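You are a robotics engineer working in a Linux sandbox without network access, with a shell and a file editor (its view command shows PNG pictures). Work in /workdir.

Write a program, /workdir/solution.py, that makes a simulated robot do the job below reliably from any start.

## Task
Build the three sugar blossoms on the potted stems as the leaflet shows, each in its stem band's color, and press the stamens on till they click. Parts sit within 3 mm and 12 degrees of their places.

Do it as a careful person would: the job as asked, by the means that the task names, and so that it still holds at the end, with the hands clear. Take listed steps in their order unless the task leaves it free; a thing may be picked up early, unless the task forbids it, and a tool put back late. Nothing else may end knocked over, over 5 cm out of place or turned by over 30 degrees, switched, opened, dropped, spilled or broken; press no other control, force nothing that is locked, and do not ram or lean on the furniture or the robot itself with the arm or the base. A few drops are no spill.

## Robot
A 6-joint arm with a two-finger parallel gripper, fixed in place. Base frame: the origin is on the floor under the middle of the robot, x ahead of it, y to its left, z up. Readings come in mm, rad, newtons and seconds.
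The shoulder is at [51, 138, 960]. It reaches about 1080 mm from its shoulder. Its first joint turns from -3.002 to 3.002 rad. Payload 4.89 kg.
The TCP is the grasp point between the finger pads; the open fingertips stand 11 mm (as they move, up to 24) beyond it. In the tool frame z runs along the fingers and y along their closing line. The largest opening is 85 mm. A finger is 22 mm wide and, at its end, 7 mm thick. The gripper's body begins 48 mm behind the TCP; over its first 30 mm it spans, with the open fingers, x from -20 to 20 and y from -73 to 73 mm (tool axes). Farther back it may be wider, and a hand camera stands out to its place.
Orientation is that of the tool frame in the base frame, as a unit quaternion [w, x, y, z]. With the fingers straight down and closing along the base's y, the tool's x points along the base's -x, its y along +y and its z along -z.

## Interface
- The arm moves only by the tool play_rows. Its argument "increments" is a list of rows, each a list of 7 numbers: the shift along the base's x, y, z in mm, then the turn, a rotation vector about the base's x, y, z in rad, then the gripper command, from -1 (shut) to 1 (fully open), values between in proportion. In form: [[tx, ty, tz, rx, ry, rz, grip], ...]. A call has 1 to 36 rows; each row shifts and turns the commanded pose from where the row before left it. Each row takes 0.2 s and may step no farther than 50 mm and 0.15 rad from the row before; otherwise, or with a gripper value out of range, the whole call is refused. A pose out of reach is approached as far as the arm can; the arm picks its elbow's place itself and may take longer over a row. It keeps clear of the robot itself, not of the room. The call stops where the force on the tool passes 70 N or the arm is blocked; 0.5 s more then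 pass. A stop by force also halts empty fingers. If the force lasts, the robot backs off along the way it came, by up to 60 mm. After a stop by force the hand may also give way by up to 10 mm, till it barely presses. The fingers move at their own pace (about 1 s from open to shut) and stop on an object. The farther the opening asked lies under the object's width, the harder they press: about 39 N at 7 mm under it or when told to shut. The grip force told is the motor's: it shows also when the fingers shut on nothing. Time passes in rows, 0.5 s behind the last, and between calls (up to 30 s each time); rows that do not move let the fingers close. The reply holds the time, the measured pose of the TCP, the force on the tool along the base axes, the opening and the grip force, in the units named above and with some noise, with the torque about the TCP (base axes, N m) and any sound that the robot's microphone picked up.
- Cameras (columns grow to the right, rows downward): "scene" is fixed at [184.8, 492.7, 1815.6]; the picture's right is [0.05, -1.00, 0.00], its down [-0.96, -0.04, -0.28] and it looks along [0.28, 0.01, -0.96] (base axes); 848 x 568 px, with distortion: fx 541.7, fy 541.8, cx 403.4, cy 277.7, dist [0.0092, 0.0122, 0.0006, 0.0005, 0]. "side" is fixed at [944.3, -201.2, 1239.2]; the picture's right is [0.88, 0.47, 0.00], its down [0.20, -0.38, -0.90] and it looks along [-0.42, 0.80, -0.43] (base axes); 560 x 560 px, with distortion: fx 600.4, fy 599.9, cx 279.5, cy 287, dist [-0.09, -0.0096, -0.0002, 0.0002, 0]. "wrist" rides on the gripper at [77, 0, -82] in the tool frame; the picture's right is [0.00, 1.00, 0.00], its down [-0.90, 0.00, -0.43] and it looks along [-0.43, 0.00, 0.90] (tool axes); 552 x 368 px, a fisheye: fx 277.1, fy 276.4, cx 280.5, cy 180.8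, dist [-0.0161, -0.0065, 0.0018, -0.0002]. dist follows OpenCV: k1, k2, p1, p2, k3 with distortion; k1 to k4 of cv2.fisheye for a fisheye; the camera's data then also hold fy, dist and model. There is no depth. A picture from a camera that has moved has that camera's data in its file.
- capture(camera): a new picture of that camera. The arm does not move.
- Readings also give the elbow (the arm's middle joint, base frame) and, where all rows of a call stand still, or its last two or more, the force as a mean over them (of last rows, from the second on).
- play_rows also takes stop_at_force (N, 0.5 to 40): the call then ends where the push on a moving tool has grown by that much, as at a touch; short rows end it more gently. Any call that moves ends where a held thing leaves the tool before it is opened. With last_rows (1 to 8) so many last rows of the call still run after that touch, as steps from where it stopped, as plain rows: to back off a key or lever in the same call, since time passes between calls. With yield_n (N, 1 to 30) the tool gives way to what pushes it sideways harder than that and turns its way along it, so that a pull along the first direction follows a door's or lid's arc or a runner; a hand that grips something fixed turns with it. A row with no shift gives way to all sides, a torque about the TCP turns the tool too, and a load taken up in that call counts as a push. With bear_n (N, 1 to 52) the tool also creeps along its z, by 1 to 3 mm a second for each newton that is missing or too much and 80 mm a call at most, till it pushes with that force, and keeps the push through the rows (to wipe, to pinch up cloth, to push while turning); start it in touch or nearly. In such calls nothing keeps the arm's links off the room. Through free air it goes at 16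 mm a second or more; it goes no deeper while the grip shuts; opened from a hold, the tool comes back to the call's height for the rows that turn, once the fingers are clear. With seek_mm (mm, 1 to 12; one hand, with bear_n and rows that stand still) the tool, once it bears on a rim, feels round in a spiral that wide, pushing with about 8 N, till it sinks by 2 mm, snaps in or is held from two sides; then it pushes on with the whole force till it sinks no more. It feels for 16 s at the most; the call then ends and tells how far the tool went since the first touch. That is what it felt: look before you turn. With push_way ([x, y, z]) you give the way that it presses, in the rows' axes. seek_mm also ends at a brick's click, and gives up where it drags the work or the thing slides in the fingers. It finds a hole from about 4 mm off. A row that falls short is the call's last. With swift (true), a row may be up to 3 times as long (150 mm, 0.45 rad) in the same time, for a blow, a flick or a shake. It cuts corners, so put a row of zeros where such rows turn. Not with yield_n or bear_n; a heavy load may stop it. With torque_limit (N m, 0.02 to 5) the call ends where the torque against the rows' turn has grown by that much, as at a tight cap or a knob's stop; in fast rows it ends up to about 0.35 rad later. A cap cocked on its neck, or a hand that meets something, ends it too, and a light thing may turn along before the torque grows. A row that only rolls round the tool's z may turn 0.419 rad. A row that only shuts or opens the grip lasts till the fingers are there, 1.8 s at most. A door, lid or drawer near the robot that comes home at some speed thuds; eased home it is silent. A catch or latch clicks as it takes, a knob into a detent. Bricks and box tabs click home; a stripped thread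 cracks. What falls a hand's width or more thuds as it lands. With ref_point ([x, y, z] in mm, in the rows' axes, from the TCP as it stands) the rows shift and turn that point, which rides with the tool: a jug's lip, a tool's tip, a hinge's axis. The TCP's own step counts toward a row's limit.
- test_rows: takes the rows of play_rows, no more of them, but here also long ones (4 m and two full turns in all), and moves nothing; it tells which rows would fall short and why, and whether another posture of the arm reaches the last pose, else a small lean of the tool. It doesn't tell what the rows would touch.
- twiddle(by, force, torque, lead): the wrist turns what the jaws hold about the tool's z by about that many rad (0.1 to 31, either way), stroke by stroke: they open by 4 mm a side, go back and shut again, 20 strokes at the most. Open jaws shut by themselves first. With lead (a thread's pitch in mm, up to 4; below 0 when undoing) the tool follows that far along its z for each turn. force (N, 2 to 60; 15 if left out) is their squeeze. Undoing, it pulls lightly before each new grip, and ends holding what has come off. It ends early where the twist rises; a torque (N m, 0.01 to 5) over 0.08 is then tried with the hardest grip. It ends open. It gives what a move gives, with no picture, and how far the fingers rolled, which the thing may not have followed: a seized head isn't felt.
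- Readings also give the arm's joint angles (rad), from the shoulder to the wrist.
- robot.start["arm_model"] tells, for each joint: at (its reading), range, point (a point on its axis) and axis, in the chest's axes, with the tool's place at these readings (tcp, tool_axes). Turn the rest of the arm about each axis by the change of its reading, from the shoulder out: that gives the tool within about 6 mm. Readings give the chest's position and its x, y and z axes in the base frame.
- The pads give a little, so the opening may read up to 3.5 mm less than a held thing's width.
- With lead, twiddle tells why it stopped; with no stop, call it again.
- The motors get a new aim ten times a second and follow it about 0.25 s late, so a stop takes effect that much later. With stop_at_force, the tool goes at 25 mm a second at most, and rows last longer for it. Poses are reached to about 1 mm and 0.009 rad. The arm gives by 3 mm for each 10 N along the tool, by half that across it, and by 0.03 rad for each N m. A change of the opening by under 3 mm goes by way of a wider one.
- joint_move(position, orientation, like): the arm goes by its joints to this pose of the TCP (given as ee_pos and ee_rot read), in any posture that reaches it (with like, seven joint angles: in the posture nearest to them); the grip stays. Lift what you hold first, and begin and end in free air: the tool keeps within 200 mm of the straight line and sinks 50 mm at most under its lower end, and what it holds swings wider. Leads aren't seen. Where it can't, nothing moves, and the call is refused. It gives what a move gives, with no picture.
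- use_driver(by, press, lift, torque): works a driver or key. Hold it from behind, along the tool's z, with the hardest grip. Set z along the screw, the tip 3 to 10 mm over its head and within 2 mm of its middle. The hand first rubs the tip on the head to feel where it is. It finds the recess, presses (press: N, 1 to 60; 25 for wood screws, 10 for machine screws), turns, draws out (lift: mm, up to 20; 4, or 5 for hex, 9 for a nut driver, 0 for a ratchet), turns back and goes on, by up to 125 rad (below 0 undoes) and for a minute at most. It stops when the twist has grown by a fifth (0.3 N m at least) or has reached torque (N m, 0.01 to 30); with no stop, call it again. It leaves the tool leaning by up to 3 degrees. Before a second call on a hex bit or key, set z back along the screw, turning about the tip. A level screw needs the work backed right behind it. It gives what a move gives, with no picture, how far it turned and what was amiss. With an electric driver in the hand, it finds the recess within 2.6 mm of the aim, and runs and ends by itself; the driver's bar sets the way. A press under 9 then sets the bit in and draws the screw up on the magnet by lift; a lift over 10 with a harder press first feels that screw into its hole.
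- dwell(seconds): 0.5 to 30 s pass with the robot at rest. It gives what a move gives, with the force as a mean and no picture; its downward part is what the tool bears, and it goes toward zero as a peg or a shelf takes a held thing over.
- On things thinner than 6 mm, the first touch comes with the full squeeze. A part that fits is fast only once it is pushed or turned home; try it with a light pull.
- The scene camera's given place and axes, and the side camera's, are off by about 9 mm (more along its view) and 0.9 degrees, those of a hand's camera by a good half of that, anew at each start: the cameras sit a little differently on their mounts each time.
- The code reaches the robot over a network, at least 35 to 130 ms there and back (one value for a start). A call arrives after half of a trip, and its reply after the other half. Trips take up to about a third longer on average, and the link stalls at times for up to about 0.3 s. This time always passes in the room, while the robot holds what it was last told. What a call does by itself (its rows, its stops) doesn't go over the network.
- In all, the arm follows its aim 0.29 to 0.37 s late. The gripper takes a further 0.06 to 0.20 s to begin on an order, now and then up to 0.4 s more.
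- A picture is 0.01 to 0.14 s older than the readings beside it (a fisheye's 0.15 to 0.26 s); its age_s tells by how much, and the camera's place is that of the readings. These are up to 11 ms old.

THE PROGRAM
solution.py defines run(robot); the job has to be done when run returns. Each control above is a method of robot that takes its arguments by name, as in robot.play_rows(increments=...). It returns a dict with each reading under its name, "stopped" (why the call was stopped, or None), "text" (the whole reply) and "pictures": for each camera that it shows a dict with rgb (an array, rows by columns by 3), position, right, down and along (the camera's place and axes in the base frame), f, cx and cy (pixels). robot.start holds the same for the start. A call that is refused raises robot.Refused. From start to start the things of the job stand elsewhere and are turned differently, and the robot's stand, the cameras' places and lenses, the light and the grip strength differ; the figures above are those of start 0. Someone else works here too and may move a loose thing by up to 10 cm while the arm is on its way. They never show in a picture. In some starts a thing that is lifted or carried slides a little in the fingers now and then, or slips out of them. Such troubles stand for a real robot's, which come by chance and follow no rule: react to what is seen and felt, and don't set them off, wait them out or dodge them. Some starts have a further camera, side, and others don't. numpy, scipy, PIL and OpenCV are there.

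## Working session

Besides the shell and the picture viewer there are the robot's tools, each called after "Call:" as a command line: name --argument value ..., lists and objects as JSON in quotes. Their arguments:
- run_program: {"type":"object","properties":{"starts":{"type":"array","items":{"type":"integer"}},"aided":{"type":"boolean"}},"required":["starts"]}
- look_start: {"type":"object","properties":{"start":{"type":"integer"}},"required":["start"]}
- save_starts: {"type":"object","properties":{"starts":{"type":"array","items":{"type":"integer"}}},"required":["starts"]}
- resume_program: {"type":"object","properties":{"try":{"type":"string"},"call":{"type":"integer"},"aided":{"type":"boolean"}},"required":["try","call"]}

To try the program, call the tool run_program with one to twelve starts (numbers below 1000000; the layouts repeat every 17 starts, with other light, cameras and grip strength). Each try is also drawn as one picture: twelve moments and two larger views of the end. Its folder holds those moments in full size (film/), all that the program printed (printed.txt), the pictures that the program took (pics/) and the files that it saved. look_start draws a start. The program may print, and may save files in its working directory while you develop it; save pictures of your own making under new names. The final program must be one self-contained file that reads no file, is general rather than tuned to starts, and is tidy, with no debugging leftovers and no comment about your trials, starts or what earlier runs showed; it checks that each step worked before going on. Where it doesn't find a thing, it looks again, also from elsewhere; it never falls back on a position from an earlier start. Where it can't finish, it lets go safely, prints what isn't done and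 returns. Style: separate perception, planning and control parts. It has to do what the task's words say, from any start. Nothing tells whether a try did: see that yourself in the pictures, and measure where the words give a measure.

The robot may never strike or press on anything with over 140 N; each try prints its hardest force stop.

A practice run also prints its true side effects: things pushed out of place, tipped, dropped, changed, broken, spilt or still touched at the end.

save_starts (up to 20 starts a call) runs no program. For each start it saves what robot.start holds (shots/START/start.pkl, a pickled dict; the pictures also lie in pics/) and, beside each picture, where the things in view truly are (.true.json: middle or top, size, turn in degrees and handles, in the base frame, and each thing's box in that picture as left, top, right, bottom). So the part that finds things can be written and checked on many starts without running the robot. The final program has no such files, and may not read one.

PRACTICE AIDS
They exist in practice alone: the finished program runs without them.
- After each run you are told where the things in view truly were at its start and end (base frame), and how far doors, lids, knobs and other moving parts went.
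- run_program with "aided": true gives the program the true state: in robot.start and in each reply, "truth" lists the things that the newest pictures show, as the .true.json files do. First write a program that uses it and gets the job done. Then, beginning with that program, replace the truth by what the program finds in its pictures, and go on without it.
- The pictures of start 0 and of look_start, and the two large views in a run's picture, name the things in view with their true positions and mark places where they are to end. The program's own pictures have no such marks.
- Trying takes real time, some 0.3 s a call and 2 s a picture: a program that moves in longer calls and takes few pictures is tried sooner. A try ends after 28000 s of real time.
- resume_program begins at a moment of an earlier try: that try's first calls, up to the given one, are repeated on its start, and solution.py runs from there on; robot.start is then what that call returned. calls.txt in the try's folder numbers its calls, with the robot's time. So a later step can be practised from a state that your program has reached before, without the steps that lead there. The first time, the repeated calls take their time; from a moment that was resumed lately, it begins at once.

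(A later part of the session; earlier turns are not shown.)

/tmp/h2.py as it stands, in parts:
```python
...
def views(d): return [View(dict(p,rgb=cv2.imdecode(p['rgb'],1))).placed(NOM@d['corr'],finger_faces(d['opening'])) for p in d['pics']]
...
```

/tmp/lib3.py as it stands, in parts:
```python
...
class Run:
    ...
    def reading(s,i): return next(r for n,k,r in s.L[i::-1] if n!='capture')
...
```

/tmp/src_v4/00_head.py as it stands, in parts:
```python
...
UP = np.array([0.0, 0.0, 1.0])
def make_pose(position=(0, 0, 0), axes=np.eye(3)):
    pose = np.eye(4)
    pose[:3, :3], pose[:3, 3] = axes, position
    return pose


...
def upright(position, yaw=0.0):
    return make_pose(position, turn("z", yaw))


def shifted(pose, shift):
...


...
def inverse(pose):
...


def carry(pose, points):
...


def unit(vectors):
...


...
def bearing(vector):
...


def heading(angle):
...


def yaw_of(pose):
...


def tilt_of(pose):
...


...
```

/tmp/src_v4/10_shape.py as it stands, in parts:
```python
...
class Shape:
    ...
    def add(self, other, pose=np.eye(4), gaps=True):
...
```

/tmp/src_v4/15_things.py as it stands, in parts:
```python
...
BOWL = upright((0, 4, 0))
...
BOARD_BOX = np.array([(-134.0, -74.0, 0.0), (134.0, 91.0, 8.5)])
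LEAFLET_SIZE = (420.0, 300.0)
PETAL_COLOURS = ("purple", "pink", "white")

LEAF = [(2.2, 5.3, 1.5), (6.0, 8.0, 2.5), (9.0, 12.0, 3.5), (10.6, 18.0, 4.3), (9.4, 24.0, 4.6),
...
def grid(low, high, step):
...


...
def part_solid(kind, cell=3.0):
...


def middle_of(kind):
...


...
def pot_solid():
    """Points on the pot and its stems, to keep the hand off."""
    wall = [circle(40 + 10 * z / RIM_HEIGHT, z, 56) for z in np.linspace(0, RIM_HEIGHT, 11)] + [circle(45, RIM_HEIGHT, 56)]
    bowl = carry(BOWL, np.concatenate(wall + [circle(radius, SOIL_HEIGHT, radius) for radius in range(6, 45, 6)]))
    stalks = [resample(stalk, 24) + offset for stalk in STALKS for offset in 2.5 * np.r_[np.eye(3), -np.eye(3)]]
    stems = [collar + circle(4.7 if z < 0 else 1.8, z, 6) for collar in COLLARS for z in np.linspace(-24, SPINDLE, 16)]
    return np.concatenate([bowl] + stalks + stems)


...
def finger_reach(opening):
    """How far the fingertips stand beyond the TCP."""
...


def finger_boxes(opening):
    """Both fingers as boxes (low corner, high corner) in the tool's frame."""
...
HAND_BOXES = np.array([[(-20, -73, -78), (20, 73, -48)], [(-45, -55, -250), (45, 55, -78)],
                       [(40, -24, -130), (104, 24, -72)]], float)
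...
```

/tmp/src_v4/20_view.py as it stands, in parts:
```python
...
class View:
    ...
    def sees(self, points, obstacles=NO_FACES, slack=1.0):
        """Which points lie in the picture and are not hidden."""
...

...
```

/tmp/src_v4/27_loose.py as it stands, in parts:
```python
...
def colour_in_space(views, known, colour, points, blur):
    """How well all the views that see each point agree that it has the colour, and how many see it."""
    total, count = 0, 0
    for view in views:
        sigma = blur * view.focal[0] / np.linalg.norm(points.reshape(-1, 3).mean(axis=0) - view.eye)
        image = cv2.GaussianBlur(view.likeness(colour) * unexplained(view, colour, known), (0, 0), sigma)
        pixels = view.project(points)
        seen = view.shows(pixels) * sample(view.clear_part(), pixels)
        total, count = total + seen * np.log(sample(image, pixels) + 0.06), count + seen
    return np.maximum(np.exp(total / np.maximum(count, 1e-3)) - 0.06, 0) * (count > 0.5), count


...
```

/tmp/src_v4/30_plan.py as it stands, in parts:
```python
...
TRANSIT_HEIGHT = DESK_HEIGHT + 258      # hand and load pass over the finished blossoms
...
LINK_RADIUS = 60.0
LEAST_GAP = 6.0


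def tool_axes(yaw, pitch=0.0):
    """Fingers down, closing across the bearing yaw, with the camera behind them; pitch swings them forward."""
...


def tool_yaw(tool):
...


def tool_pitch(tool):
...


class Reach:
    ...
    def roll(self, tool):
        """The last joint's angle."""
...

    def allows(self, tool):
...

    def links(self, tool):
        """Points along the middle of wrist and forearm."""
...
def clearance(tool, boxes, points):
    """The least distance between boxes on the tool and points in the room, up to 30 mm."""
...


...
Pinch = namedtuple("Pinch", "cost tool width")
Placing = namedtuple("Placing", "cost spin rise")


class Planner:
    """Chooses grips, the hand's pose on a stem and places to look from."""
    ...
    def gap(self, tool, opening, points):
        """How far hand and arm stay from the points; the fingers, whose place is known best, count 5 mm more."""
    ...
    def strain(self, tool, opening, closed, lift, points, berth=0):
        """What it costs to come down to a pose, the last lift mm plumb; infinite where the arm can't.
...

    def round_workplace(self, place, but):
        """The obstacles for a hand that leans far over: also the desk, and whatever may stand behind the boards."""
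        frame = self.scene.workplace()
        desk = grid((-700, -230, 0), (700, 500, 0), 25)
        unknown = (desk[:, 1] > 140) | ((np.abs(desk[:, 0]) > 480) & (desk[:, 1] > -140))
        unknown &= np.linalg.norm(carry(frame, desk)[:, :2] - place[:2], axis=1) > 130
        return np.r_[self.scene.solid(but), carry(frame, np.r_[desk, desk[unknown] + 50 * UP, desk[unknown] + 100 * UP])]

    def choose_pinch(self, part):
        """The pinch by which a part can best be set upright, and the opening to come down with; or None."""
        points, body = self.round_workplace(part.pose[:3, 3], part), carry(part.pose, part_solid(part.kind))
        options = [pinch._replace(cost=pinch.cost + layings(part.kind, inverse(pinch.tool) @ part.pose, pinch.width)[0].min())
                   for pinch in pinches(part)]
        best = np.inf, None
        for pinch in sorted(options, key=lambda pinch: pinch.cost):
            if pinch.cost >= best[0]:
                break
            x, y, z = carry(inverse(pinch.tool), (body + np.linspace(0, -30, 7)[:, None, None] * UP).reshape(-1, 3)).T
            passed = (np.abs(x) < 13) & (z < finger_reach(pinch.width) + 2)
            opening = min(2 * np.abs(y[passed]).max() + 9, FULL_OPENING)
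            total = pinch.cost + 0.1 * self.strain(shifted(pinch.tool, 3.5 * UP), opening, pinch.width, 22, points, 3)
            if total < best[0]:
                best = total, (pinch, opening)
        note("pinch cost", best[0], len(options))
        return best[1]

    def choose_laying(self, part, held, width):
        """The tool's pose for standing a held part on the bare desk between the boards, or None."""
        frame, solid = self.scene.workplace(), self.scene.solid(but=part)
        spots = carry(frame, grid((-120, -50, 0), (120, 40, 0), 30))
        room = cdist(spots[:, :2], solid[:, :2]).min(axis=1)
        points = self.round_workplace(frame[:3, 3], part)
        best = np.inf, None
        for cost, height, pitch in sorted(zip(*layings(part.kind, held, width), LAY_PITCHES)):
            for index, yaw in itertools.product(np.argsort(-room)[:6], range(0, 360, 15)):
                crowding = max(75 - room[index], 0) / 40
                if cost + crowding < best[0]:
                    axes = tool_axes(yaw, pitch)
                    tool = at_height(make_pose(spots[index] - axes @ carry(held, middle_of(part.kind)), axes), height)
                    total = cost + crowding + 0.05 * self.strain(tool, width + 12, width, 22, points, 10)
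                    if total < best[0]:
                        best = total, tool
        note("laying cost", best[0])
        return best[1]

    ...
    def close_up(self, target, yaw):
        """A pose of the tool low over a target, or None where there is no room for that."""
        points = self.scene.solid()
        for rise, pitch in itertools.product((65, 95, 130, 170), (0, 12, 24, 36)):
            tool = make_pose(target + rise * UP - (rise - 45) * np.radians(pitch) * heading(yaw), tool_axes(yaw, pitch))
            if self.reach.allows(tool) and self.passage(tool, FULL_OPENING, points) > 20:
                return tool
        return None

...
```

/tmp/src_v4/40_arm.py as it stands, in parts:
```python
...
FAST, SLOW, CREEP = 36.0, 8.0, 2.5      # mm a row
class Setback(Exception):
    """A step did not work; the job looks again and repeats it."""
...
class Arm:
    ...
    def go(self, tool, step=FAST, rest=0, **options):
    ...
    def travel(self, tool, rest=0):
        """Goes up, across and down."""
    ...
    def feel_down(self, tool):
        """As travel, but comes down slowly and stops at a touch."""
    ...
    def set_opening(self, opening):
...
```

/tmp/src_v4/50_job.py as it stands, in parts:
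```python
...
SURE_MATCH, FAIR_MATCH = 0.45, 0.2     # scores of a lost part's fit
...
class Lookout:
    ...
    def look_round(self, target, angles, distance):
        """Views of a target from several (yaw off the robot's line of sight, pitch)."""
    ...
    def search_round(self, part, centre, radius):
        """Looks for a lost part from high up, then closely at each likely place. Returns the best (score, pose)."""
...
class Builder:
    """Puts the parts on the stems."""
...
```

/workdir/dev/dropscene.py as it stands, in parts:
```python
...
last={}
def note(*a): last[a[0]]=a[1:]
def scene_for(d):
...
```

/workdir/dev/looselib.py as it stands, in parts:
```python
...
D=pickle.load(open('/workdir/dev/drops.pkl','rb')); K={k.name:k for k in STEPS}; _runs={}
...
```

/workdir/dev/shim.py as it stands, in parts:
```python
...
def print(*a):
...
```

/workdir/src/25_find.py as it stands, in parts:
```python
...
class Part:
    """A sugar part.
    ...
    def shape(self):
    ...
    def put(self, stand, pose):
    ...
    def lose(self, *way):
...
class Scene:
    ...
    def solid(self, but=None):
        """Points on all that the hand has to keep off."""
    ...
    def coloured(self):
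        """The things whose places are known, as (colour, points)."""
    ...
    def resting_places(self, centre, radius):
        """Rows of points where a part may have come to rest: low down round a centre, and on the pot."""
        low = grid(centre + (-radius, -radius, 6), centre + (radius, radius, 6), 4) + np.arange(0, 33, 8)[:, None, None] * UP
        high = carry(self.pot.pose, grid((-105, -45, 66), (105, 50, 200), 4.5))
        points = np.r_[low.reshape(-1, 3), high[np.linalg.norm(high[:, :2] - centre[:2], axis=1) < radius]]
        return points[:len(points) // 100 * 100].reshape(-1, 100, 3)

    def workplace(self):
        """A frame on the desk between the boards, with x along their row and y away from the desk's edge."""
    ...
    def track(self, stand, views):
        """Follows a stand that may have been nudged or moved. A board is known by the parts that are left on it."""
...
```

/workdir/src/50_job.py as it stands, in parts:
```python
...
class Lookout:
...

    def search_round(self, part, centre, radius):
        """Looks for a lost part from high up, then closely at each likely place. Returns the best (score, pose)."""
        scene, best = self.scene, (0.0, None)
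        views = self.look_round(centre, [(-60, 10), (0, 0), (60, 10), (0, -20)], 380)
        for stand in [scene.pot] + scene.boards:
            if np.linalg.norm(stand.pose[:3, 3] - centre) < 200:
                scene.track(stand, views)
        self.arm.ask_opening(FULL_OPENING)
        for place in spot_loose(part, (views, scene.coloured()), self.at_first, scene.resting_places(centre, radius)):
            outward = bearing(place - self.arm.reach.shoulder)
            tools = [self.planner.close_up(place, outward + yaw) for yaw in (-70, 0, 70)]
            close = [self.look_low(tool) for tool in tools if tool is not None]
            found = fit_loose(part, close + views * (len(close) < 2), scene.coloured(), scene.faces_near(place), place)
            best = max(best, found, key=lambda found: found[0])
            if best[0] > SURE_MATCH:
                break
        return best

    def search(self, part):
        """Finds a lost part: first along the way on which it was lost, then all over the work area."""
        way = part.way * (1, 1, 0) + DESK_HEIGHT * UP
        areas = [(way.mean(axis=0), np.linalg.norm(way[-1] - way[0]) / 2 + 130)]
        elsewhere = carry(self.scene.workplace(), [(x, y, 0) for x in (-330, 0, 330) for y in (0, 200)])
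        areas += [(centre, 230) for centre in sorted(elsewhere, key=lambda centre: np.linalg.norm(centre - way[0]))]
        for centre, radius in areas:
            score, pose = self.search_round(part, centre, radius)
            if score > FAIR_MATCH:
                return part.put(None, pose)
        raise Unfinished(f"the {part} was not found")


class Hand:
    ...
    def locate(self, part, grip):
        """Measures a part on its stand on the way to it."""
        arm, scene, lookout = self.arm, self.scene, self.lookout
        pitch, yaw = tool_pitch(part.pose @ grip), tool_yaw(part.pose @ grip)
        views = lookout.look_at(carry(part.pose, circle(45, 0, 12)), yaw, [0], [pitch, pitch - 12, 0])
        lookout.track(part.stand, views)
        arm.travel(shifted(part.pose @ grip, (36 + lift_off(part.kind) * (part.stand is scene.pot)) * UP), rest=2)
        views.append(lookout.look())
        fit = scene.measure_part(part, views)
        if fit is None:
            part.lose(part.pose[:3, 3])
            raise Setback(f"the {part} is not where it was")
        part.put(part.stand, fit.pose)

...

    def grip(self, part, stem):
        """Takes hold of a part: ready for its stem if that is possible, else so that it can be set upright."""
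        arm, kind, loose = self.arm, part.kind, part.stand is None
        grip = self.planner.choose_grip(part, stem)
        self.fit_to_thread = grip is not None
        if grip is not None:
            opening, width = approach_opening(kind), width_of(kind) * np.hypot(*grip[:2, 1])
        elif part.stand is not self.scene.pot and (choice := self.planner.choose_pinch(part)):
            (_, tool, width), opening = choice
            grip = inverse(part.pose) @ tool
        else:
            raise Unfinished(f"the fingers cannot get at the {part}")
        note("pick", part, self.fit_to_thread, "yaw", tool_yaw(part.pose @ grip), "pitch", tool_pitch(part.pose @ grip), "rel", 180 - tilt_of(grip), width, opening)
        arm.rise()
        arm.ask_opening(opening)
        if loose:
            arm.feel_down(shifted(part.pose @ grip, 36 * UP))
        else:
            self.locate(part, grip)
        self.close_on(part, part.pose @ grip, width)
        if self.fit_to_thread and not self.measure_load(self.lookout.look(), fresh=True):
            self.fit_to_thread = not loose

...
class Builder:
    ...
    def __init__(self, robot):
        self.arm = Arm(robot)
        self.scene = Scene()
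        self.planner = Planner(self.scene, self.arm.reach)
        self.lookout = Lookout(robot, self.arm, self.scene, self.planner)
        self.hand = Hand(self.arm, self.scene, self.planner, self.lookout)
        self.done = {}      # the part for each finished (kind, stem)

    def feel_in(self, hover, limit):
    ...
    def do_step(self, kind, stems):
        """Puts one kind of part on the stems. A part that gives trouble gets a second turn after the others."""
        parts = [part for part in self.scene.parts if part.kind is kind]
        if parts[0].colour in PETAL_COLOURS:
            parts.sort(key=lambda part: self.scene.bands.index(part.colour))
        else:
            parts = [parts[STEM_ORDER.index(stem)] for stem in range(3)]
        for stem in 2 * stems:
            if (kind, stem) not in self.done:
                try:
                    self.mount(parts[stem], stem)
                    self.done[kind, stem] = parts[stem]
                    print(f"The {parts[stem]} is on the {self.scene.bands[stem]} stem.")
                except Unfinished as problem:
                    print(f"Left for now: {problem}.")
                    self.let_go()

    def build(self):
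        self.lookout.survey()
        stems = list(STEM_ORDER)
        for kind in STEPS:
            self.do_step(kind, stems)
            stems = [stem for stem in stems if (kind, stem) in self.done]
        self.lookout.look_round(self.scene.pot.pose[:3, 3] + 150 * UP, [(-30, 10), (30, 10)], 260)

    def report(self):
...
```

```bash
cd /workdir && python - <<'E'
def sub(p,old,new,n=1):
    s=open(p).read(); assert s.count(old)==n,(p,old,s.count(old)); open(p,'w').write(s.replace(old,new))
F='src/25_find.py'; L='src/27_loose.py'; P='src/30_plan.py'; J='src/50_job.py'; T='src/15_things.py'
sub(T,'''LEAFLET_SIZE = (420.0, 300.0)
''','''LEAFLET_SIZE = (420.0, 300.0)
DESK_EDGE, CLUTTER = -150.0, 140.0      # from the boards' row: where the desk ends, and where other things may stand
''')
sub(F,'''        low = grid(centre + (-radius, -radius, 6), centre + (radius, radius, 6), 4) + np.arange(0, 33, 8)[:, None, None] * UP
        high = carry(self.pot.pose, grid((-105, -45, 66), (105, 50, 200), 4.5))
''','''        low = grid(centre + (-radius, -radius, 6), centre + (radius, radius, 6), 4)
        low = low[carry(inverse(self.workplace()), low)[:, 1] > DESK_EDGE] + np.arange(0, 33, 8)[:, None, None] * UP
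        high = carry(self.pot.pose, grid((-105, -45, 66), (105, 50, 200), 4.5))
''')
sub(L,'''    total, count = 0, 0
    for view in views:
        sigma''','''    total = count = np.zeros(points.shape[:-1])
    for view in views:
        sigma''')
sub(P,'''    def round_workplace(self, place, but):
        """The obstacles for a hand that leans far over: also the desk, and whatever may stand behind the boards."""
        frame = self.scene.workplace()
        desk = grid((-700, -230, 0), (700, 500, 0), 25)
        unknown = (desk[:, 1] > 140) | ((np.abs(desk[:, 0]) > 480) & (desk[:, 1] > -140))
        unknown &= np.linalg.norm(carry(frame, desk)[:, :2] - place[:2], axis=1) > 130
        return np.r_[self.scene.solid(but), carry(frame, np.r_[desk, desk[unknown] + 50 * UP, desk[unknown] + 100 * UP])]
''','''    def round_workplace(self, part=None, bare=None):
        """The obstacles with the desk, and whatever may stand on it away from the boards, except round a bare place."""
        frame = self.scene.workplace()
        desk = grid((-700, DESK_EDGE - 80, 0), (700, 500, 0), 25)
        unknown = (desk[:, 1] > CLUTTER) | ((np.abs(desk[:, 0]) > 480) & (desk[:, 1] > DESK_EDGE))
        if bare is not None:
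            unknown &= np.linalg.norm(carry(frame, desk)[:, :2] - bare[:2], axis=1) > 130
        return np.r_[self.scene.solid(but=part), carry(frame, np.r_[desk, desk[unknown] + 50 * UP, desk[unknown] + 100 * UP])]
''')
sub(P,"self.round_workplace(part.pose[:3, 3], part)","self.round_workplace(part, part.pose[:3, 3])")
sub(P,"self.round_workplace(frame[:3, 3], part)","self.round_workplace(part)")
sub(P,'''        points = self.scene.solid()
        for rise, pitch in itertools.product((65''','''        points = self.round_workplace()
        for rise, pitch in itertools.product((65''')
sub(P,'''Placing = namedtuple("Placing", "cost spin rise")
''','''Placing = namedtuple("Placing", "cost spin rise")
Drag = namedtuple("Drag", "hover touch shift")
''')
sub(P,'''    def choose_laying(self''','''    def choose_drag(self, part):
        """How the shut fingertips can come in along their length, bear on a part and draw it into the open; or None."""
        body, middle = carry(part.pose, part_solid(part.kind)), carry(part.pose, middle_of(part.kind))
        edge = carry(self.scene.workplace(), grid((-700, DESK_EDGE + 40, 0), (700, DESK_EDGE + 40, 0), 10))
        things, points = self.scene.solid(but=part), self.round_workplace(part, middle)
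        walls = np.r_[things[np.abs(things[:, 2] - middle[2] - 25) < 25 + middle[2] - body[:, 2].min() - 2.5], edge]
        shift = max((DRAG_LENGTH * heading(angle) for angle in range(0, 360, 15)),
                    key=lambda shift: sum(cdist((body + share * shift)[:, :2], walls[:, :2]).min() for share in (0.25, 0.5, 1)))
        top = np.r_[middle[:2], body[np.linalg.norm(body[:, :2] - middle[:2], axis=1) < 8, 2].max()]
        best = np.inf, None
        for pitch, yaw in itertools.product((0, -15, 15, -30, 30, -45), range(0, 360, 20)):
            axes = tool_axes(yaw, pitch)
            touch = make_pose(top - axes @ (-11 * np.sign(axes[2, 0].round(3)), 0, finger_reach(0)), axes)
            way = [shifted(touch, 3 * UP - back * axes[:, 2]) for back in (0, 12, 24, 36, 48)]
            way += [shifted(way[0], share * shift) for share in (0.3, 0.6, 1)]
            cost = (pitch / 15) ** 2
            if cost < best[0] and all(self.reach.allows(tool) and self.gap(tool, 0, points) >= LEAST_GAP for tool in way):
                cost += self.strain(way[4], 0, 0, 22, points, 3) + self.strain(way[-1], 0, 0, 22, points)
                if cost < best[0]:
                    best = cost, Drag(way[4], touch, shift)
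        note("drag cost", best[0], shift)
        return best[1]

    def choose_laying(self''')
sub(P,'''LEAST_GAP = 6.0
''','''LEAST_GAP = 6.0
DRAG_LENGTH = 36.0
''')
sub(J,'''            grip = inverse(part.pose) @ tool
        else:
''','''            grip = inverse(part.pose) @ tool
        elif loose and (drag := self.planner.choose_drag(part)):
            self.drag(part, drag)
            raise Setback(f"the {part} had to be drawn into the open")
        else:
''')
sub(J,'''    def grip(self, part, stem):''','''    def drag(self, part, drag):
        """Draws a part over the desk with a light touch of the shut fingertips."""
        arm, place = self.arm, part.pose[:3, 3]
        note("drag", part, "yaw", tool_yaw(drag.touch), "pitch", tool_pitch(drag.touch))
        arm.rise()
        arm.set_opening(0)
        arm.feel_down(drag.hover)
        part.lose(place, place + drag.shift)
        arm.go(shifted(drag.touch, 3 * UP), CREEP * 2, stop_at_force=4)
        arm.shift(-9 * UP, 1.0, rest=2, stop_at_force=2)
        note("touched", arm.pose[:3, 3] - drag.touch[:3, 3], arm.force)
        stopped = arm.shift(drag.shift, CREEP, stop_at_force=8)
        note("dragged", arm.pose[:3, 3] - drag.touch[:3, 3], arm.force, stopped)
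        arm.shift(20 * UP)

    def grip(self, part, stem):''')
sub(J,'''    def search_round(self, part, centre, radius):
        """Looks for a lost part from high up, then closely at each likely place. Returns the best (score, pose)."""
''','''    def search_round(self, part, centre, radius, at_first):
        """Looks for a lost part from high up, then closely at each likely place. Returns the best (score, pose)."""
''')
sub(J,"(views, scene.coloured()), self.at_first, scene","(views, scene.coloured()), at_first, scene")
sub(J,'''        """Finds a lost part: first along the way on which it was lost, then all over the work area."""
''','''        """Finds a lost part: first along the way on which it was lost, then all over the work area.

        Things of its colour that lay about from the first are passed over till the last, and then have to match it well.
        """
''')
sub(J,'''        for centre, radius in areas:
            score, pose = self.search_round(part, centre, radius)
            if score > FAIR_MATCH:
                return part.put(None, pose)
''','''        rounds = [(area, self.at_first, FAIR_MATCH) for area in areas] + [(areas[0], ([], []), SURE_MATCH)]
        for area, at_first, enough in rounds:
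            score, pose = self.search_round(part, *area, at_first)
            if score > enough:
                return part.put(None, pose)
''')
sub(J,'''        lookout.track(part.stand, views)
        arm.travel(''','''        lookout.track(part.stand, views)
        if part.stand is not scene.pot and views[0].sees(carry(scene.pot.pose, scene.pot.body.spots[:, :3])).mean() > 0.8:
            lookout.track(scene.pot, views)
        arm.travel(''')
sub(J,'''        self.done = {}      # the part for each finished (kind, stem)
''','''        self.done = set()       # (kind, stem) of each part that was seen to sit
''')
sub(J,"self.done[kind, stem] = parts[stem]","self.done.add((kind, stem))")
sub(J,'''        self.lookout.look_round(self.scene.pot.pose[:3, 3] + 150 * UP, [(-30, 10), (30, 10)], 260)
''','''        self.arm.rise(TRANSIT_HEIGHT + 80)
''')
E
grep -n "def rise" -A4 src/40_arm.py; cat > /tmp/dr.py <<'E'
exec(open('/workdir/dev/dropscene.py').read())
for j in range(int(sys.argv[1]),len(D),2):
    d=D[j]
    if j not in F or F[j][1] is None or d['c'][2]>900 or (j%5 and j not in (49,51,61,59,13,48)): continue
    sc,Re=scene_for(d); part=Part(K[d['kind']],d['colour'],None,F[j][1]); sc.parts.append(part); P=Planner(sc,Re); t=time.time()
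    g=P.choose_drag(part); W=inverse(sc.workplace())
    print(j,d['kind'],'%.0f'%tilt_of(part.pose),carry(W,d['c']).round(),'cost %.1f'%last['drag cost'][0],'shift',(W[:3,:3]@last['drag cost'][1]).round(),g and 'pitch %.0f'%tool_pitch(g.touch),'%.1fs'%(time.time()-t))
E
(python /tmp/dr.py 0 & python /tmp/dr.py 1; wait)
```

```text
93:    def rise(self, height=TRANSIT_HEIGHT):
94-        if self.goal[2, 3] < height - 4:
95-            self.go(at_height(self.goal, height))
96-
97-    def travel(self, tool, rest=0):
0 leaf pair 0 [246.  18.  12.] cost 0.2 shift [ 9. 35.  0.] pitch 0 1.4s
10 stamen 90 [176.  -2.  15.] cost 3.7 shift [-36.  -0.   0.] pitch 15 1.0s
20 small ring 1 [-48.  48.   7.] cost 1.1 shift [-28. -23.   0.] pitch 15 1.1s
30 small ring 23 [-201.  -53.   18.] cost 0.0 shift [36.  2.  0.] pitch 0 1.3s
48 leaf pair 1 [104.  58.  12.] cost 0.1 shift [24. 27.  0.] pitch 0 1.1s
50 calyx 1 [167.  -8.  15.] cost 0.0 shift [34. 12.  0.] pitch 0 1.2s
60 calyx 0 [210. -19.  15.] cost 0.0 shift [20. 30.  0.] pitch 0 1.3s
5 large ring 180 [-31. 138.   7.] cost inf shift [ -9. -35.   0.] None 1.0s
13 leaf pair 2 [177.  71.  12.] cost 0.1 shift [-15.  33.   0.] pitch 0 1.1s
15 calyx 59 [178. -76.   9.] cost 0.0 shift [-36.  -5.   0.] pitch 0 1.1s
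25 leaf pair 0 [238.  37.  12.] cost 0.1 shift [34. 11.  0.] pitch 0 1.4s
35 leaf pair 1 [159.  36.  12.] cost 0.3 shift [-35.   7.   0.] pitch 0 1.1s
45 stamen 0 [209. -10.  18.] cost 0.0 shift [34. 12.  0.] pitch 0 1.3s
49 calyx 39 [74. 43.  8.] cost inf shift [  2. -36.   0.] None 0.7s
51 large ring 114 [-175.   36.   19.] cost 0.4 shift [-24. -27.   0.] pitch 0 1.9s
55 stamen 90 [220. -13.  15.] cost 0.0 shift [-20.  30.   0.] pitch 0 1.2s
59 leaf pair 14 [136.  81.   7.] cost 5.3 shift [-35.  -7.   0.] pitch 30 1.2s
61 calyx 52 [27. 68.  8.] cost inf shift [  7. -35.   0.] None 0.7s
65 small ring 6 [-133.    4.    8.] cost 0.0 shift [36. -2.  0.] pitch 0 1.5s
```

```bash
cd /workdir && cat > /tmp/dr2.py <<'E'
exec(open('/workdir/dev/dropscene.py').read())
for j in (49,61,5):
    d=D[j]; sc,Re=scene_for(d); part=Part(K[d['kind']],d['colour'],None,F[j][1]); sc.parts.append(part); P=Planner(sc,Re)
    body, middle = carry(part.pose, part_solid(part.kind)), carry(part.pose, middle_of(part.kind))
    points=P.round_workplace(part,middle); out=bearing(carry(sc.pot.pose,(0,4,0))-middle)
    print(j,'pot at bearing',out,'stems',yaw_of(sc.pot.pose),'robot view',bearing(middle-Re.shoulder),'in pot',carry(inverse(sc.pot.pose),middle))
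    top = np.r_[middle[:2], body[np.linalg.norm(body[:, :2] - middle[:2], axis=1) < 8, 2].max()]
    for pitch,dy in [(30,0),(30,30),(30,-30),(20,0),(-30,180),(-45,180),(-60,180),(-45,150),(-45,210)]:
        axes=tool_axes(out+dy,pitch); touch = make_pose(top - axes @ (-11 * np.sign(axes[2, 0].round(3)), 0, finger_reach(0)), axes)
        way=[shifted(touch, 3 * UP - back * axes[:, 2]) for back in (0,24,48)]
        print('  ',pitch,dy,Re.allows(touch),'roll %.0f'%Re.roll(touch),[(round(clearance(t,finger_boxes(0),points)+5),round(clearance(t,HAND_BOXES,points)),round(cdist(Re.links(t),points).min()-60)) for t in way],'%.1f'%P.strain(way[-1],0,0,22,points,3))
E
python /tmp/dr2.py
```

```text
49 pot at bearing 114.68117824244179 stems 46.99999999999999 robot view 54.07334163948117 in pot [-20.53 -46.01   8.81]
   30 0 True roll 78 [(5, 0, 112), (5, 16, 134), (20, 21, 157)] 0.8
   30 30 True roll 112 [(5, 19, 116), (5, 30, 137), (18, 30, 157)] 1.8
   30 -30 True roll 43 [(5, 0, 92), (5, 0, 115), (18, 0, 136)] inf
   20 0 True roll 75 [(5, 0, 98), (5, 0, 119), (16, 6, 141)] inf
   -30 180 True roll -102 [(5, 0, 112), (5, 10, 134), (20, 21, 157)] 2.8
   -45 180 True roll -99 [(5, 20, 119), (12, 30, 124), (29, 30, 130)] 2.8
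   -60 180 True roll -95 [(5, 26, 64), (20, 30, 64), (35, 30, 67)] 2.7
   -45 150 True roll -139 [(5, 0, 106), (9, 16, 124), (25, 26, 142)] 4.5
   -45 210 True roll -59 [(5, 13, 82), (9, 26, 94), (25, 26, 107)] 1.5
61 pot at bearing 65.3212453233847 stems 125.00000000000001 robot view 49.001037525852134 in pot [-25.43  47.48   7.87]
   30 0 True roll 29 [(5, 0, 98), (5, 13, 120), (18, 17, 142)] 0.3
   30 30 True roll 64 [(5, 0, 90), (5, 0, 111), (11, 0, 132)] inf
   30 -30 True roll -3 [(5, 9, 87), (5, 9, 110), (16, 21, 132)] 0.5
   20 0 True roll 29 [(5, 0, 79), (5, 0, 99), (15, 5, 119)] inf
   -30 180 True roll -151 [(5, 0, 98), (5, 0, 120), (18, 9, 142)] inf
   -45 180 True roll -152 [(5, 0, 97), (8, 20, 115), (26, 30, 132)] 5.4
   -60 180 True roll -158 [(5, 30, 26), (17, 30, 40), (35, 30, 53)] 5.4
   -45 150 False roll 177 [(5, 0, 89), (6, 10, 106), (22, 30, 123)] inf
   -45 210 True roll -114 [(5, 0, 106), (7, 15, 128), (22, 24, 151)] 3.9
5 pot at bearing -102.1706509021266 stems -114.00000000000001 robot view 52.04780128510784 in pot [-112.67  -19.6     6.23]
   30 0 False roll -153 [(9, 0, -21), (10, 0, -19), (11, 0, -16)] inf
   30 30 False roll -126 [(8, 0, 17), (13, 0, 22), (17, 0, 27)] inf
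   30 -30 False roll -176 [(16, 0, -33), (16, 0, -34), (16, 0, -25)] inf
   20 0 False roll -150 [(15, 0, 20), (21, 0, 26), (25, 0, 31)] inf
   -30 180 False roll 27 [(9, 0, -21), (10, 0, -19), (11, 0, -16)] inf
   -45 180 False roll 21 [(5, 0, -36), (5, 0, -31), (5, 0, -27)] inf
   -60 180 False roll 15 [(5, 0, -56), (5, 0, -53), (5, 0, -38)] inf
   -45 150 False roll 3 [(5, 0, -16), (5, 0, -10), (5, 0, -2)] inf
   -45 210 False roll 45 [(5, 0, -28), (5, 0, -26), (5, 0, -18)] inf
```

```bash
cd /workdir && python - <<'E'
p='src/30_plan.py'; s=open(p).read()
a=s.index('    def choose_drag('); b=s.index('    def choose_laying(')
s=s[:a]+'''    def way_out(self, part):
        """The shift that brings a loose part into the open, and the direction away from what is nearest to it."""
        body, things = carry(part.pose, part_solid(part.kind)), self.scene.solid(but=part)
        edge = carry(self.scene.workplace(), grid((-700, DESK_EDGE + 40, 0), (700, DESK_EDGE + 40, 0), 10))
        heights = things[:, 2] - body[:, 2].min()
        walls = np.r_[things[(heights > 2.5) & (heights < 60)], edge] * (1, 1, 0)
        shift = max((DRAG_LENGTH * heading(angle) for angle in range(0, 360, 15)),
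                    key=lambda shift: sum(cdist(body * (1, 1, 0) + share * shift, walls).min() for share in (0.25, 0.5, 1)))
        offsets = body.mean(axis=0) * (1, 1, 0) - walls
        return shift, unit(offsets[np.argmin(np.linalg.norm(offsets, axis=1))])

    def choose_drag(self, part):
        """How the shut fingertips can come in along their length, bear on a part and draw it into the open; or None."""
        body, middle = carry(part.pose, part_solid(part.kind)), carry(part.pose, middle_of(part.kind))
        points, (shift, away) = self.round_workplace(part, middle), self.way_out(part)
        best = np.inf, None
        for lead, pitch, yaw in itertools.product((0, 4, 8, 16), (0, -15, 15, -30, 30, -45, -60), range(0, 360, 20)):
            cost, spot, axes = lead / 2 + (pitch / 25) ** 2, middle + lead * away, tool_axes(yaw, pitch)
            under = body[np.linalg.norm(body[:, :2] - spot[:2], axis=1) < 4]
            if cost >= best[0] or not len(under):
                continue
            touch = make_pose(under[np.argmax(under[:, 2])] - axes @ (-11 * np.sign(pitch), 0, finger_reach(0)), axes)
            way = [shifted(touch, 3 * UP - back * axes[:, 2]) for back in (0, 12, 24, 36, 48)]
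            way += [shifted(way[0], share * shift) for share in (0.3, 0.6, 1)]
            if all(self.reach.allows(tool) and self.gap(tool, 0, points) >= LEAST_GAP for tool in way):
                cost += self.strain(way[4], 0, 0, 22, points, 3) + self.strain(way[-1], 0, 0, 22, points)
                if cost < best[0]:
                    best = cost, Drag(way[4], touch, shift)
        note("drag cost", best[0], shift)
        return best[1]

'''+s[b:]
open(p,'w').write(s)
E
python - <<'E'
exec(open('/workdir/dev/lib.py').read())
for p in (30,-30):
    a=tool_axes(0,p); print(p,[(x,(a@(x,0,0))[2].round(1)) for x in (-11,11)])
E
(python /tmp/dr.py 0 & python /tmp/dr.py 1; wait)
```

```text
30 [(-11, np.float64(5.5)), (11, np.float64(-5.5))]
-30 [(-11, np.float64(-5.5)), (11, np.float64(5.5))]
0 leaf pair 0 [246.  18.  12.] cost 0.2 shift [ 9. 35.  0.] pitch 0 1.4s
10 stamen 90 [176.  -2.  15.] cost 2.0 shift [-36.  -0.   0.] pitch 15 2.3s
20 small ring 1 [-48.  48.   7.] cost 1.7 shift [-28. -23.   0.] pitch 15 1.4s
30 small ring 23 [-201.  -53.   18.] cost 0.0 shift [36.  2.  0.] pitch 0 0.7s
48 leaf pair 1 [104.  58.  12.] cost 0.0 shift [24. 27.  0.] pitch 0 1.0s
50 calyx 1 [167.  -8.  15.] cost 0.0 shift [34. 12.  0.] pitch 0 0.9s
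60 calyx 0 [210. -19.  15.] cost 0.0 shift [20. 30.  0.] pitch 0 1.0s
5 large ring 180 [-31. 138.   7.] cost inf shift [ -9. -35.   0.] None 1.5s
13 leaf pair 2 [177.  71.  12.] cost 0.1 shift [-15.  33.   0.] pitch 0 1.1s
15 calyx 59 [178. -76.   9.] cost 0.0 shift [-36.  -5.   0.] pitch 0 1.1s
25 leaf pair 0 [238.  37.  12.] cost 0.1 shift [34. 11.  0.] pitch 0 1.3s
35 leaf pair 1 [159.  36.  12.] cost 0.4 shift [-35.   7.   0.] pitch 0 1.2s
45 stamen 0 [209. -10.  18.] cost 0.0 shift [34. 12.  0.] pitch 0 1.1s
49 calyx 39 [74. 43.  8.] cost 4.5 shift [  2. -36.   0.] pitch 30 1.4s
51 large ring 114 [-175.   36.   19.] cost 2.4 shift [-24. -27.   0.] pitch 0 3.6s
55 stamen 90 [220. -13.  15.] cost 0.0 shift [-20.  30.   0.] pitch 0 1.2s
59 leaf pair 14 [136.  81.   7.] cost 0.8 shift [-35.  -7.   0.] pitch 15 0.8s
61 calyx 52 [27. 68.  8.] cost 1.5 shift [  7. -35.   0.] pitch 30 0.7s
65 small ring 6 [-133.    4.    8.] cost 0.1 shift [36. -2.  0.] pitch 0 1.0s
```

```bash
cd /workdir && sed -i 's/axes @ (-11 \* np.sign(pitch), 0, finger_reach(0))/axes @ (11 * np.sign(pitch), 0, finger_reach(0))/' src/30_plan.py && (python /tmp/dr.py 0 & python /tmp/dr.py 1; wait) | grep -v "pitch 0"
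```

```text
10 stamen 90 [176.  -2.  15.] cost 3.0 shift [-36.  -0.   0.] pitch 30 2.5s
20 small ring 1 [-48.  48.   7.] cost 0.5 shift [-28. -23.   0.] pitch 15 1.0s
5 large ring 180 [-31. 138.   7.] cost inf shift [ -9. -35.   0.] None 1.4s
49 calyx 39 [74. 43.  8.] cost 13.0 shift [  2. -36.   0.] pitch 30 1.7s
59 leaf pair 14 [136.  81.   7.] cost 2.0 shift [-35.  -7.   0.] pitch 30 1.1s
61 calyx 52 [27. 68.  8.] cost inf shift [  7. -35.   0.] None 1.1s
```

```bash
cd /workdir && sed -i 's/circle(40 + 10 \* z \/ RIM_HEIGHT, z, 56)/circle(38 + 12 * z \/ RIM_HEIGHT, z, 56)/' src/15_things.py && cat > /tmp/dr2.py <<'E'
exec(open('/workdir/dev/dropscene.py').read())
for j in (61,49):
    d=D[j]; sc,Re=scene_for(d); part=Part(K[d['kind']],d['colour'],None,F[j][1]); sc.parts.append(part); P=Planner(sc,Re)
    body, middle = carry(part.pose, part_solid(part.kind)), carry(part.pose, middle_of(part.kind))
    points=P.round_workplace(part,middle); shift,away=P.way_out(part); out=bearing(-away); B=inverse(sc.pot.pose@BOWL)
    q=carry(B,body); print(j,'r range',np.linalg.norm(q[:,:2],axis=1).min(),np.linalg.norm(q[:,:2],axis=1).max(),'z',q[:,2].min(),q[:,2].max())
    for lead in (4,8,12):
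      spot=middle+lead*away; under = body[np.linalg.norm(body[:, :2] - spot[:2], axis=1) < 4]
      if not len(under): print(lead,'none'); continue
      top=under[np.argmax(under[:,2])]; print(lead,'top r',np.linalg.norm(carry(B,top)[:2]),top[2]-750)
      for pitch,dy in [(30,0),(30,-30),(-45,180),(-60,180),(-60,210)]:
        axes=tool_axes(out+dy,pitch); touch = make_pose(top - axes @ (11 * np.sign(pitch), 0, finger_reach(0)), axes)
        way=[shifted(touch, 3 * UP - back * axes[:, 2]) for back in (0,24,48)]
        print('  ',pitch,dy,Re.allows(touch),'roll %.0f'%Re.roll(touch),[(round(clearance(t,finger_boxes(0),points)+5),round(clearance(t,HAND_BOXES,points)),round(cdist(Re.links(t),points).min()-60)) for t in way],'%.1f'%P.strain(way[-1],0,0,22,points,3))
    print(P.choose_drag(part) is not None,last['drag cost'])
E
python /tmp/dr2.py
```

```text
61 r range 41.67835158482208 63.55780904979509 z -0.9515549363696891 21.00262337196864
4 top r 50.620284434696224 15.938694340367306
   30 0 True roll 45 [(5, 0, 96), (5, 6, 119), (13, 6, 142)] inf
   30 -30 True roll 11 [(5, 3, 89), (5, 17, 111), (13, 24, 133)] 1.6
   -45 180 True roll -137 [(5, 0, 103), (9, 21, 122), (23, 30, 140)] 4.5
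   -60 180 True roll -142 [(5, 22, 33), (17, 30, 47), (35, 30, 62)] 4.5
   -60 210 True roll -89 [(5, 0, 73), (12, 19, 83), (29, 30, 90)] 3.7
8 top r 56.06686966260555 10.382279309825208
   30 0 True roll 45 [(5, 0, 95), (7, 5, 118), (16, 14, 141)] 2.1
   30 -30 True roll 12 [(5, 9, 91), (6, 19, 112), (14, 27, 134)] 1.1
   -45 180 True roll -136 [(5, 8, 98), (16, 22, 117), (29, 30, 135)] 4.5
   -60 180 True roll -141 [(6, 22, 29), (24, 30, 43), (35, 30, 57)] 4.4
   -60 210 True roll -88 [(5, 1, 68), (19, 22, 77), (35, 30, 84)] 3.1
12 top r 58.15444342115547 6.908476423434422
   30 0 True roll 45 [(5, 0, 94), (10, 3, 117), (17, 17, 140)] 1.3
   30 -30 True roll 12 [(5, 13, 91), (9, 20, 112), (16, 30, 133)] 0.3
   -45 180 True roll -136 [(5, 12, 95), (18, 23, 113), (31, 30, 132)] 4.5
   -60 180 True roll -141 [(9, 24, 25), (26, 29, 40), (35, 30, 54)] 4.4
   -60 210 True roll -88 [(9, 4, 64), (21, 21, 75), (35, 30, 82)] 2.7
False (inf, array([-18.  , -31.18,   0.  ]))
49 r range 45.261549552008255 67.36836761948771 z 0.16719804586170994 21.039286801004096
4 top r 55.13068480224733 14.064145912255412
   30 0 True roll 74 [(5, 0, 106), (7, 12, 128), (16, 18, 150)] 1.0
   30 -30 True roll 39 [(5, 0, 86), (6, 0, 109), (13, 0, 130)] inf
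   -45 180 True roll -104 [(5, 21, 110), (14, 30, 118), (29, 30, 124)] 2.9
   -60 180 True roll -102 [(7, 18, 57), (23, 25, 62), (34, 30, 64)] 2.9
   -60 210 True roll -50 [(6, 18, 39), (20, 26, 44), (35, 24, 50)] 1.6
8 top r 58.442954180298884 11.862374016809667
   30 0 True roll 74 [(5, 0, 107), (10, 11, 129), (19, 22, 151)] 0.7
   30 -30 True roll 39 [(5, 0, 86), (8, 0, 109), (15, 0, 131)] inf
   -45 180 True roll -103 [(6, 25, 109), (18, 30, 115), (32, 30, 121)] 2.9
   -60 180 True roll -102 [(9, 16, 55), (25, 22, 59), (31, 29, 61)] 2.9
   -60 210 True roll -50 [(8, 15, 38), (23, 26, 43), (34, 25, 49)] 1.6
12 top r 62.347235134175484 8.930552044931574
   30 0 True roll 74 [(7, 1, 107), (14, 11, 129), (22, 27, 152)] 0.7
   30 -30 True roll 40 [(6, 0, 86), (11, 0, 109), (18, 2, 132)] inf
   -45 180 True roll -103 [(9, 29, 107), (22, 30, 112), (35, 30, 117)] 2.9
   -60 180 True roll -101 [(12, 12, 52), (21, 18, 56), (26, 24, 59)] 2.9
   -60 210 True roll -50 [(11, 11, 37), (21, 26, 42), (30, 26, 48)] 1.6
True (np.float64(11.536495112286138), array([-25.46, -25.46,   0.  ]))
```

```bash
cd /workdir && python - <<'E'
p='src/30_plan.py'; s=open(p).read()
s=s.replace("itertools.product((0, 4, 8, 16), (0, -15, 15, -30, 30, -45, -60), range(0, 360, 20)):","itertools.product((0, 4, 8, 11, 18), DRAG_PITCHES, bearing(away) + np.arange(0, 360, 15)):")
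s=s.replace("DRAG_LENGTH = 36.0\n","DRAG_LENGTH, DRAG_PITCHES = 36.0, (0, -15, 15, -30, 30, -45, -60)\n")
open(p,'w').write(s)
E
python /tmp/dr2.py | grep "True (\|False ("
cat > dev/x_moved.py <<'E'
_MV=dict(rng=None,part=False)
def _falsify(stand,spin):
    rng=_MV['rng']; d=rng.uniform(20,100)*heading(rng.uniform(0,360)); a=rng.uniform(-spin,spin)
    stand.pose=upright(stand.pose[:3,3]+d,yaw_of(stand.pose)+a); note('INJECT moved',stand.name,d[:2].round(),round(a),'0 0')
_mount=Builder.mount
def _mount2(self,part,stem):
    if _MV['rng'] is None: _MV['rng']=np.random.default_rng(int(abs(self.arm.reading['ee_pos'][0])*10))
    u=_MV['rng'].random(); _MV['later']=0.6<u<0.85
    if part.stand in self.scene.boards:
        if u<0.35: _falsify(part.stand,20)
        elif u<0.55: _falsify(self.scene.pot,30)
        elif u>0.93 and not _MV['part']:
            _MV['part']=True; d=_MV['rng'].uniform(25,60)*heading(_MV['rng'].uniform(0,360)); part.local=shifted(part.local,d); note('INJECT moved',part,d[:2].round(),'0 0')
    return _mount(self,part,stem)
Builder.mount=_mount2
_thread=Builder.thread
def _thread2(self,stem,attempt):
    if _MV['later']: _MV['later']=False; _falsify(self.scene.pot,30)
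    return _thread(self,stem,attempt)
Builder.thread=_thread2
E
python dev/build.py x_moved
```

```text
True (np.float64(18.405569270800974), array([-18.  , -31.18,   0.  ]))
True (np.float64(12.3314450570997), array([-25.46, -25.46,   0.  ]))
2127 lines
```

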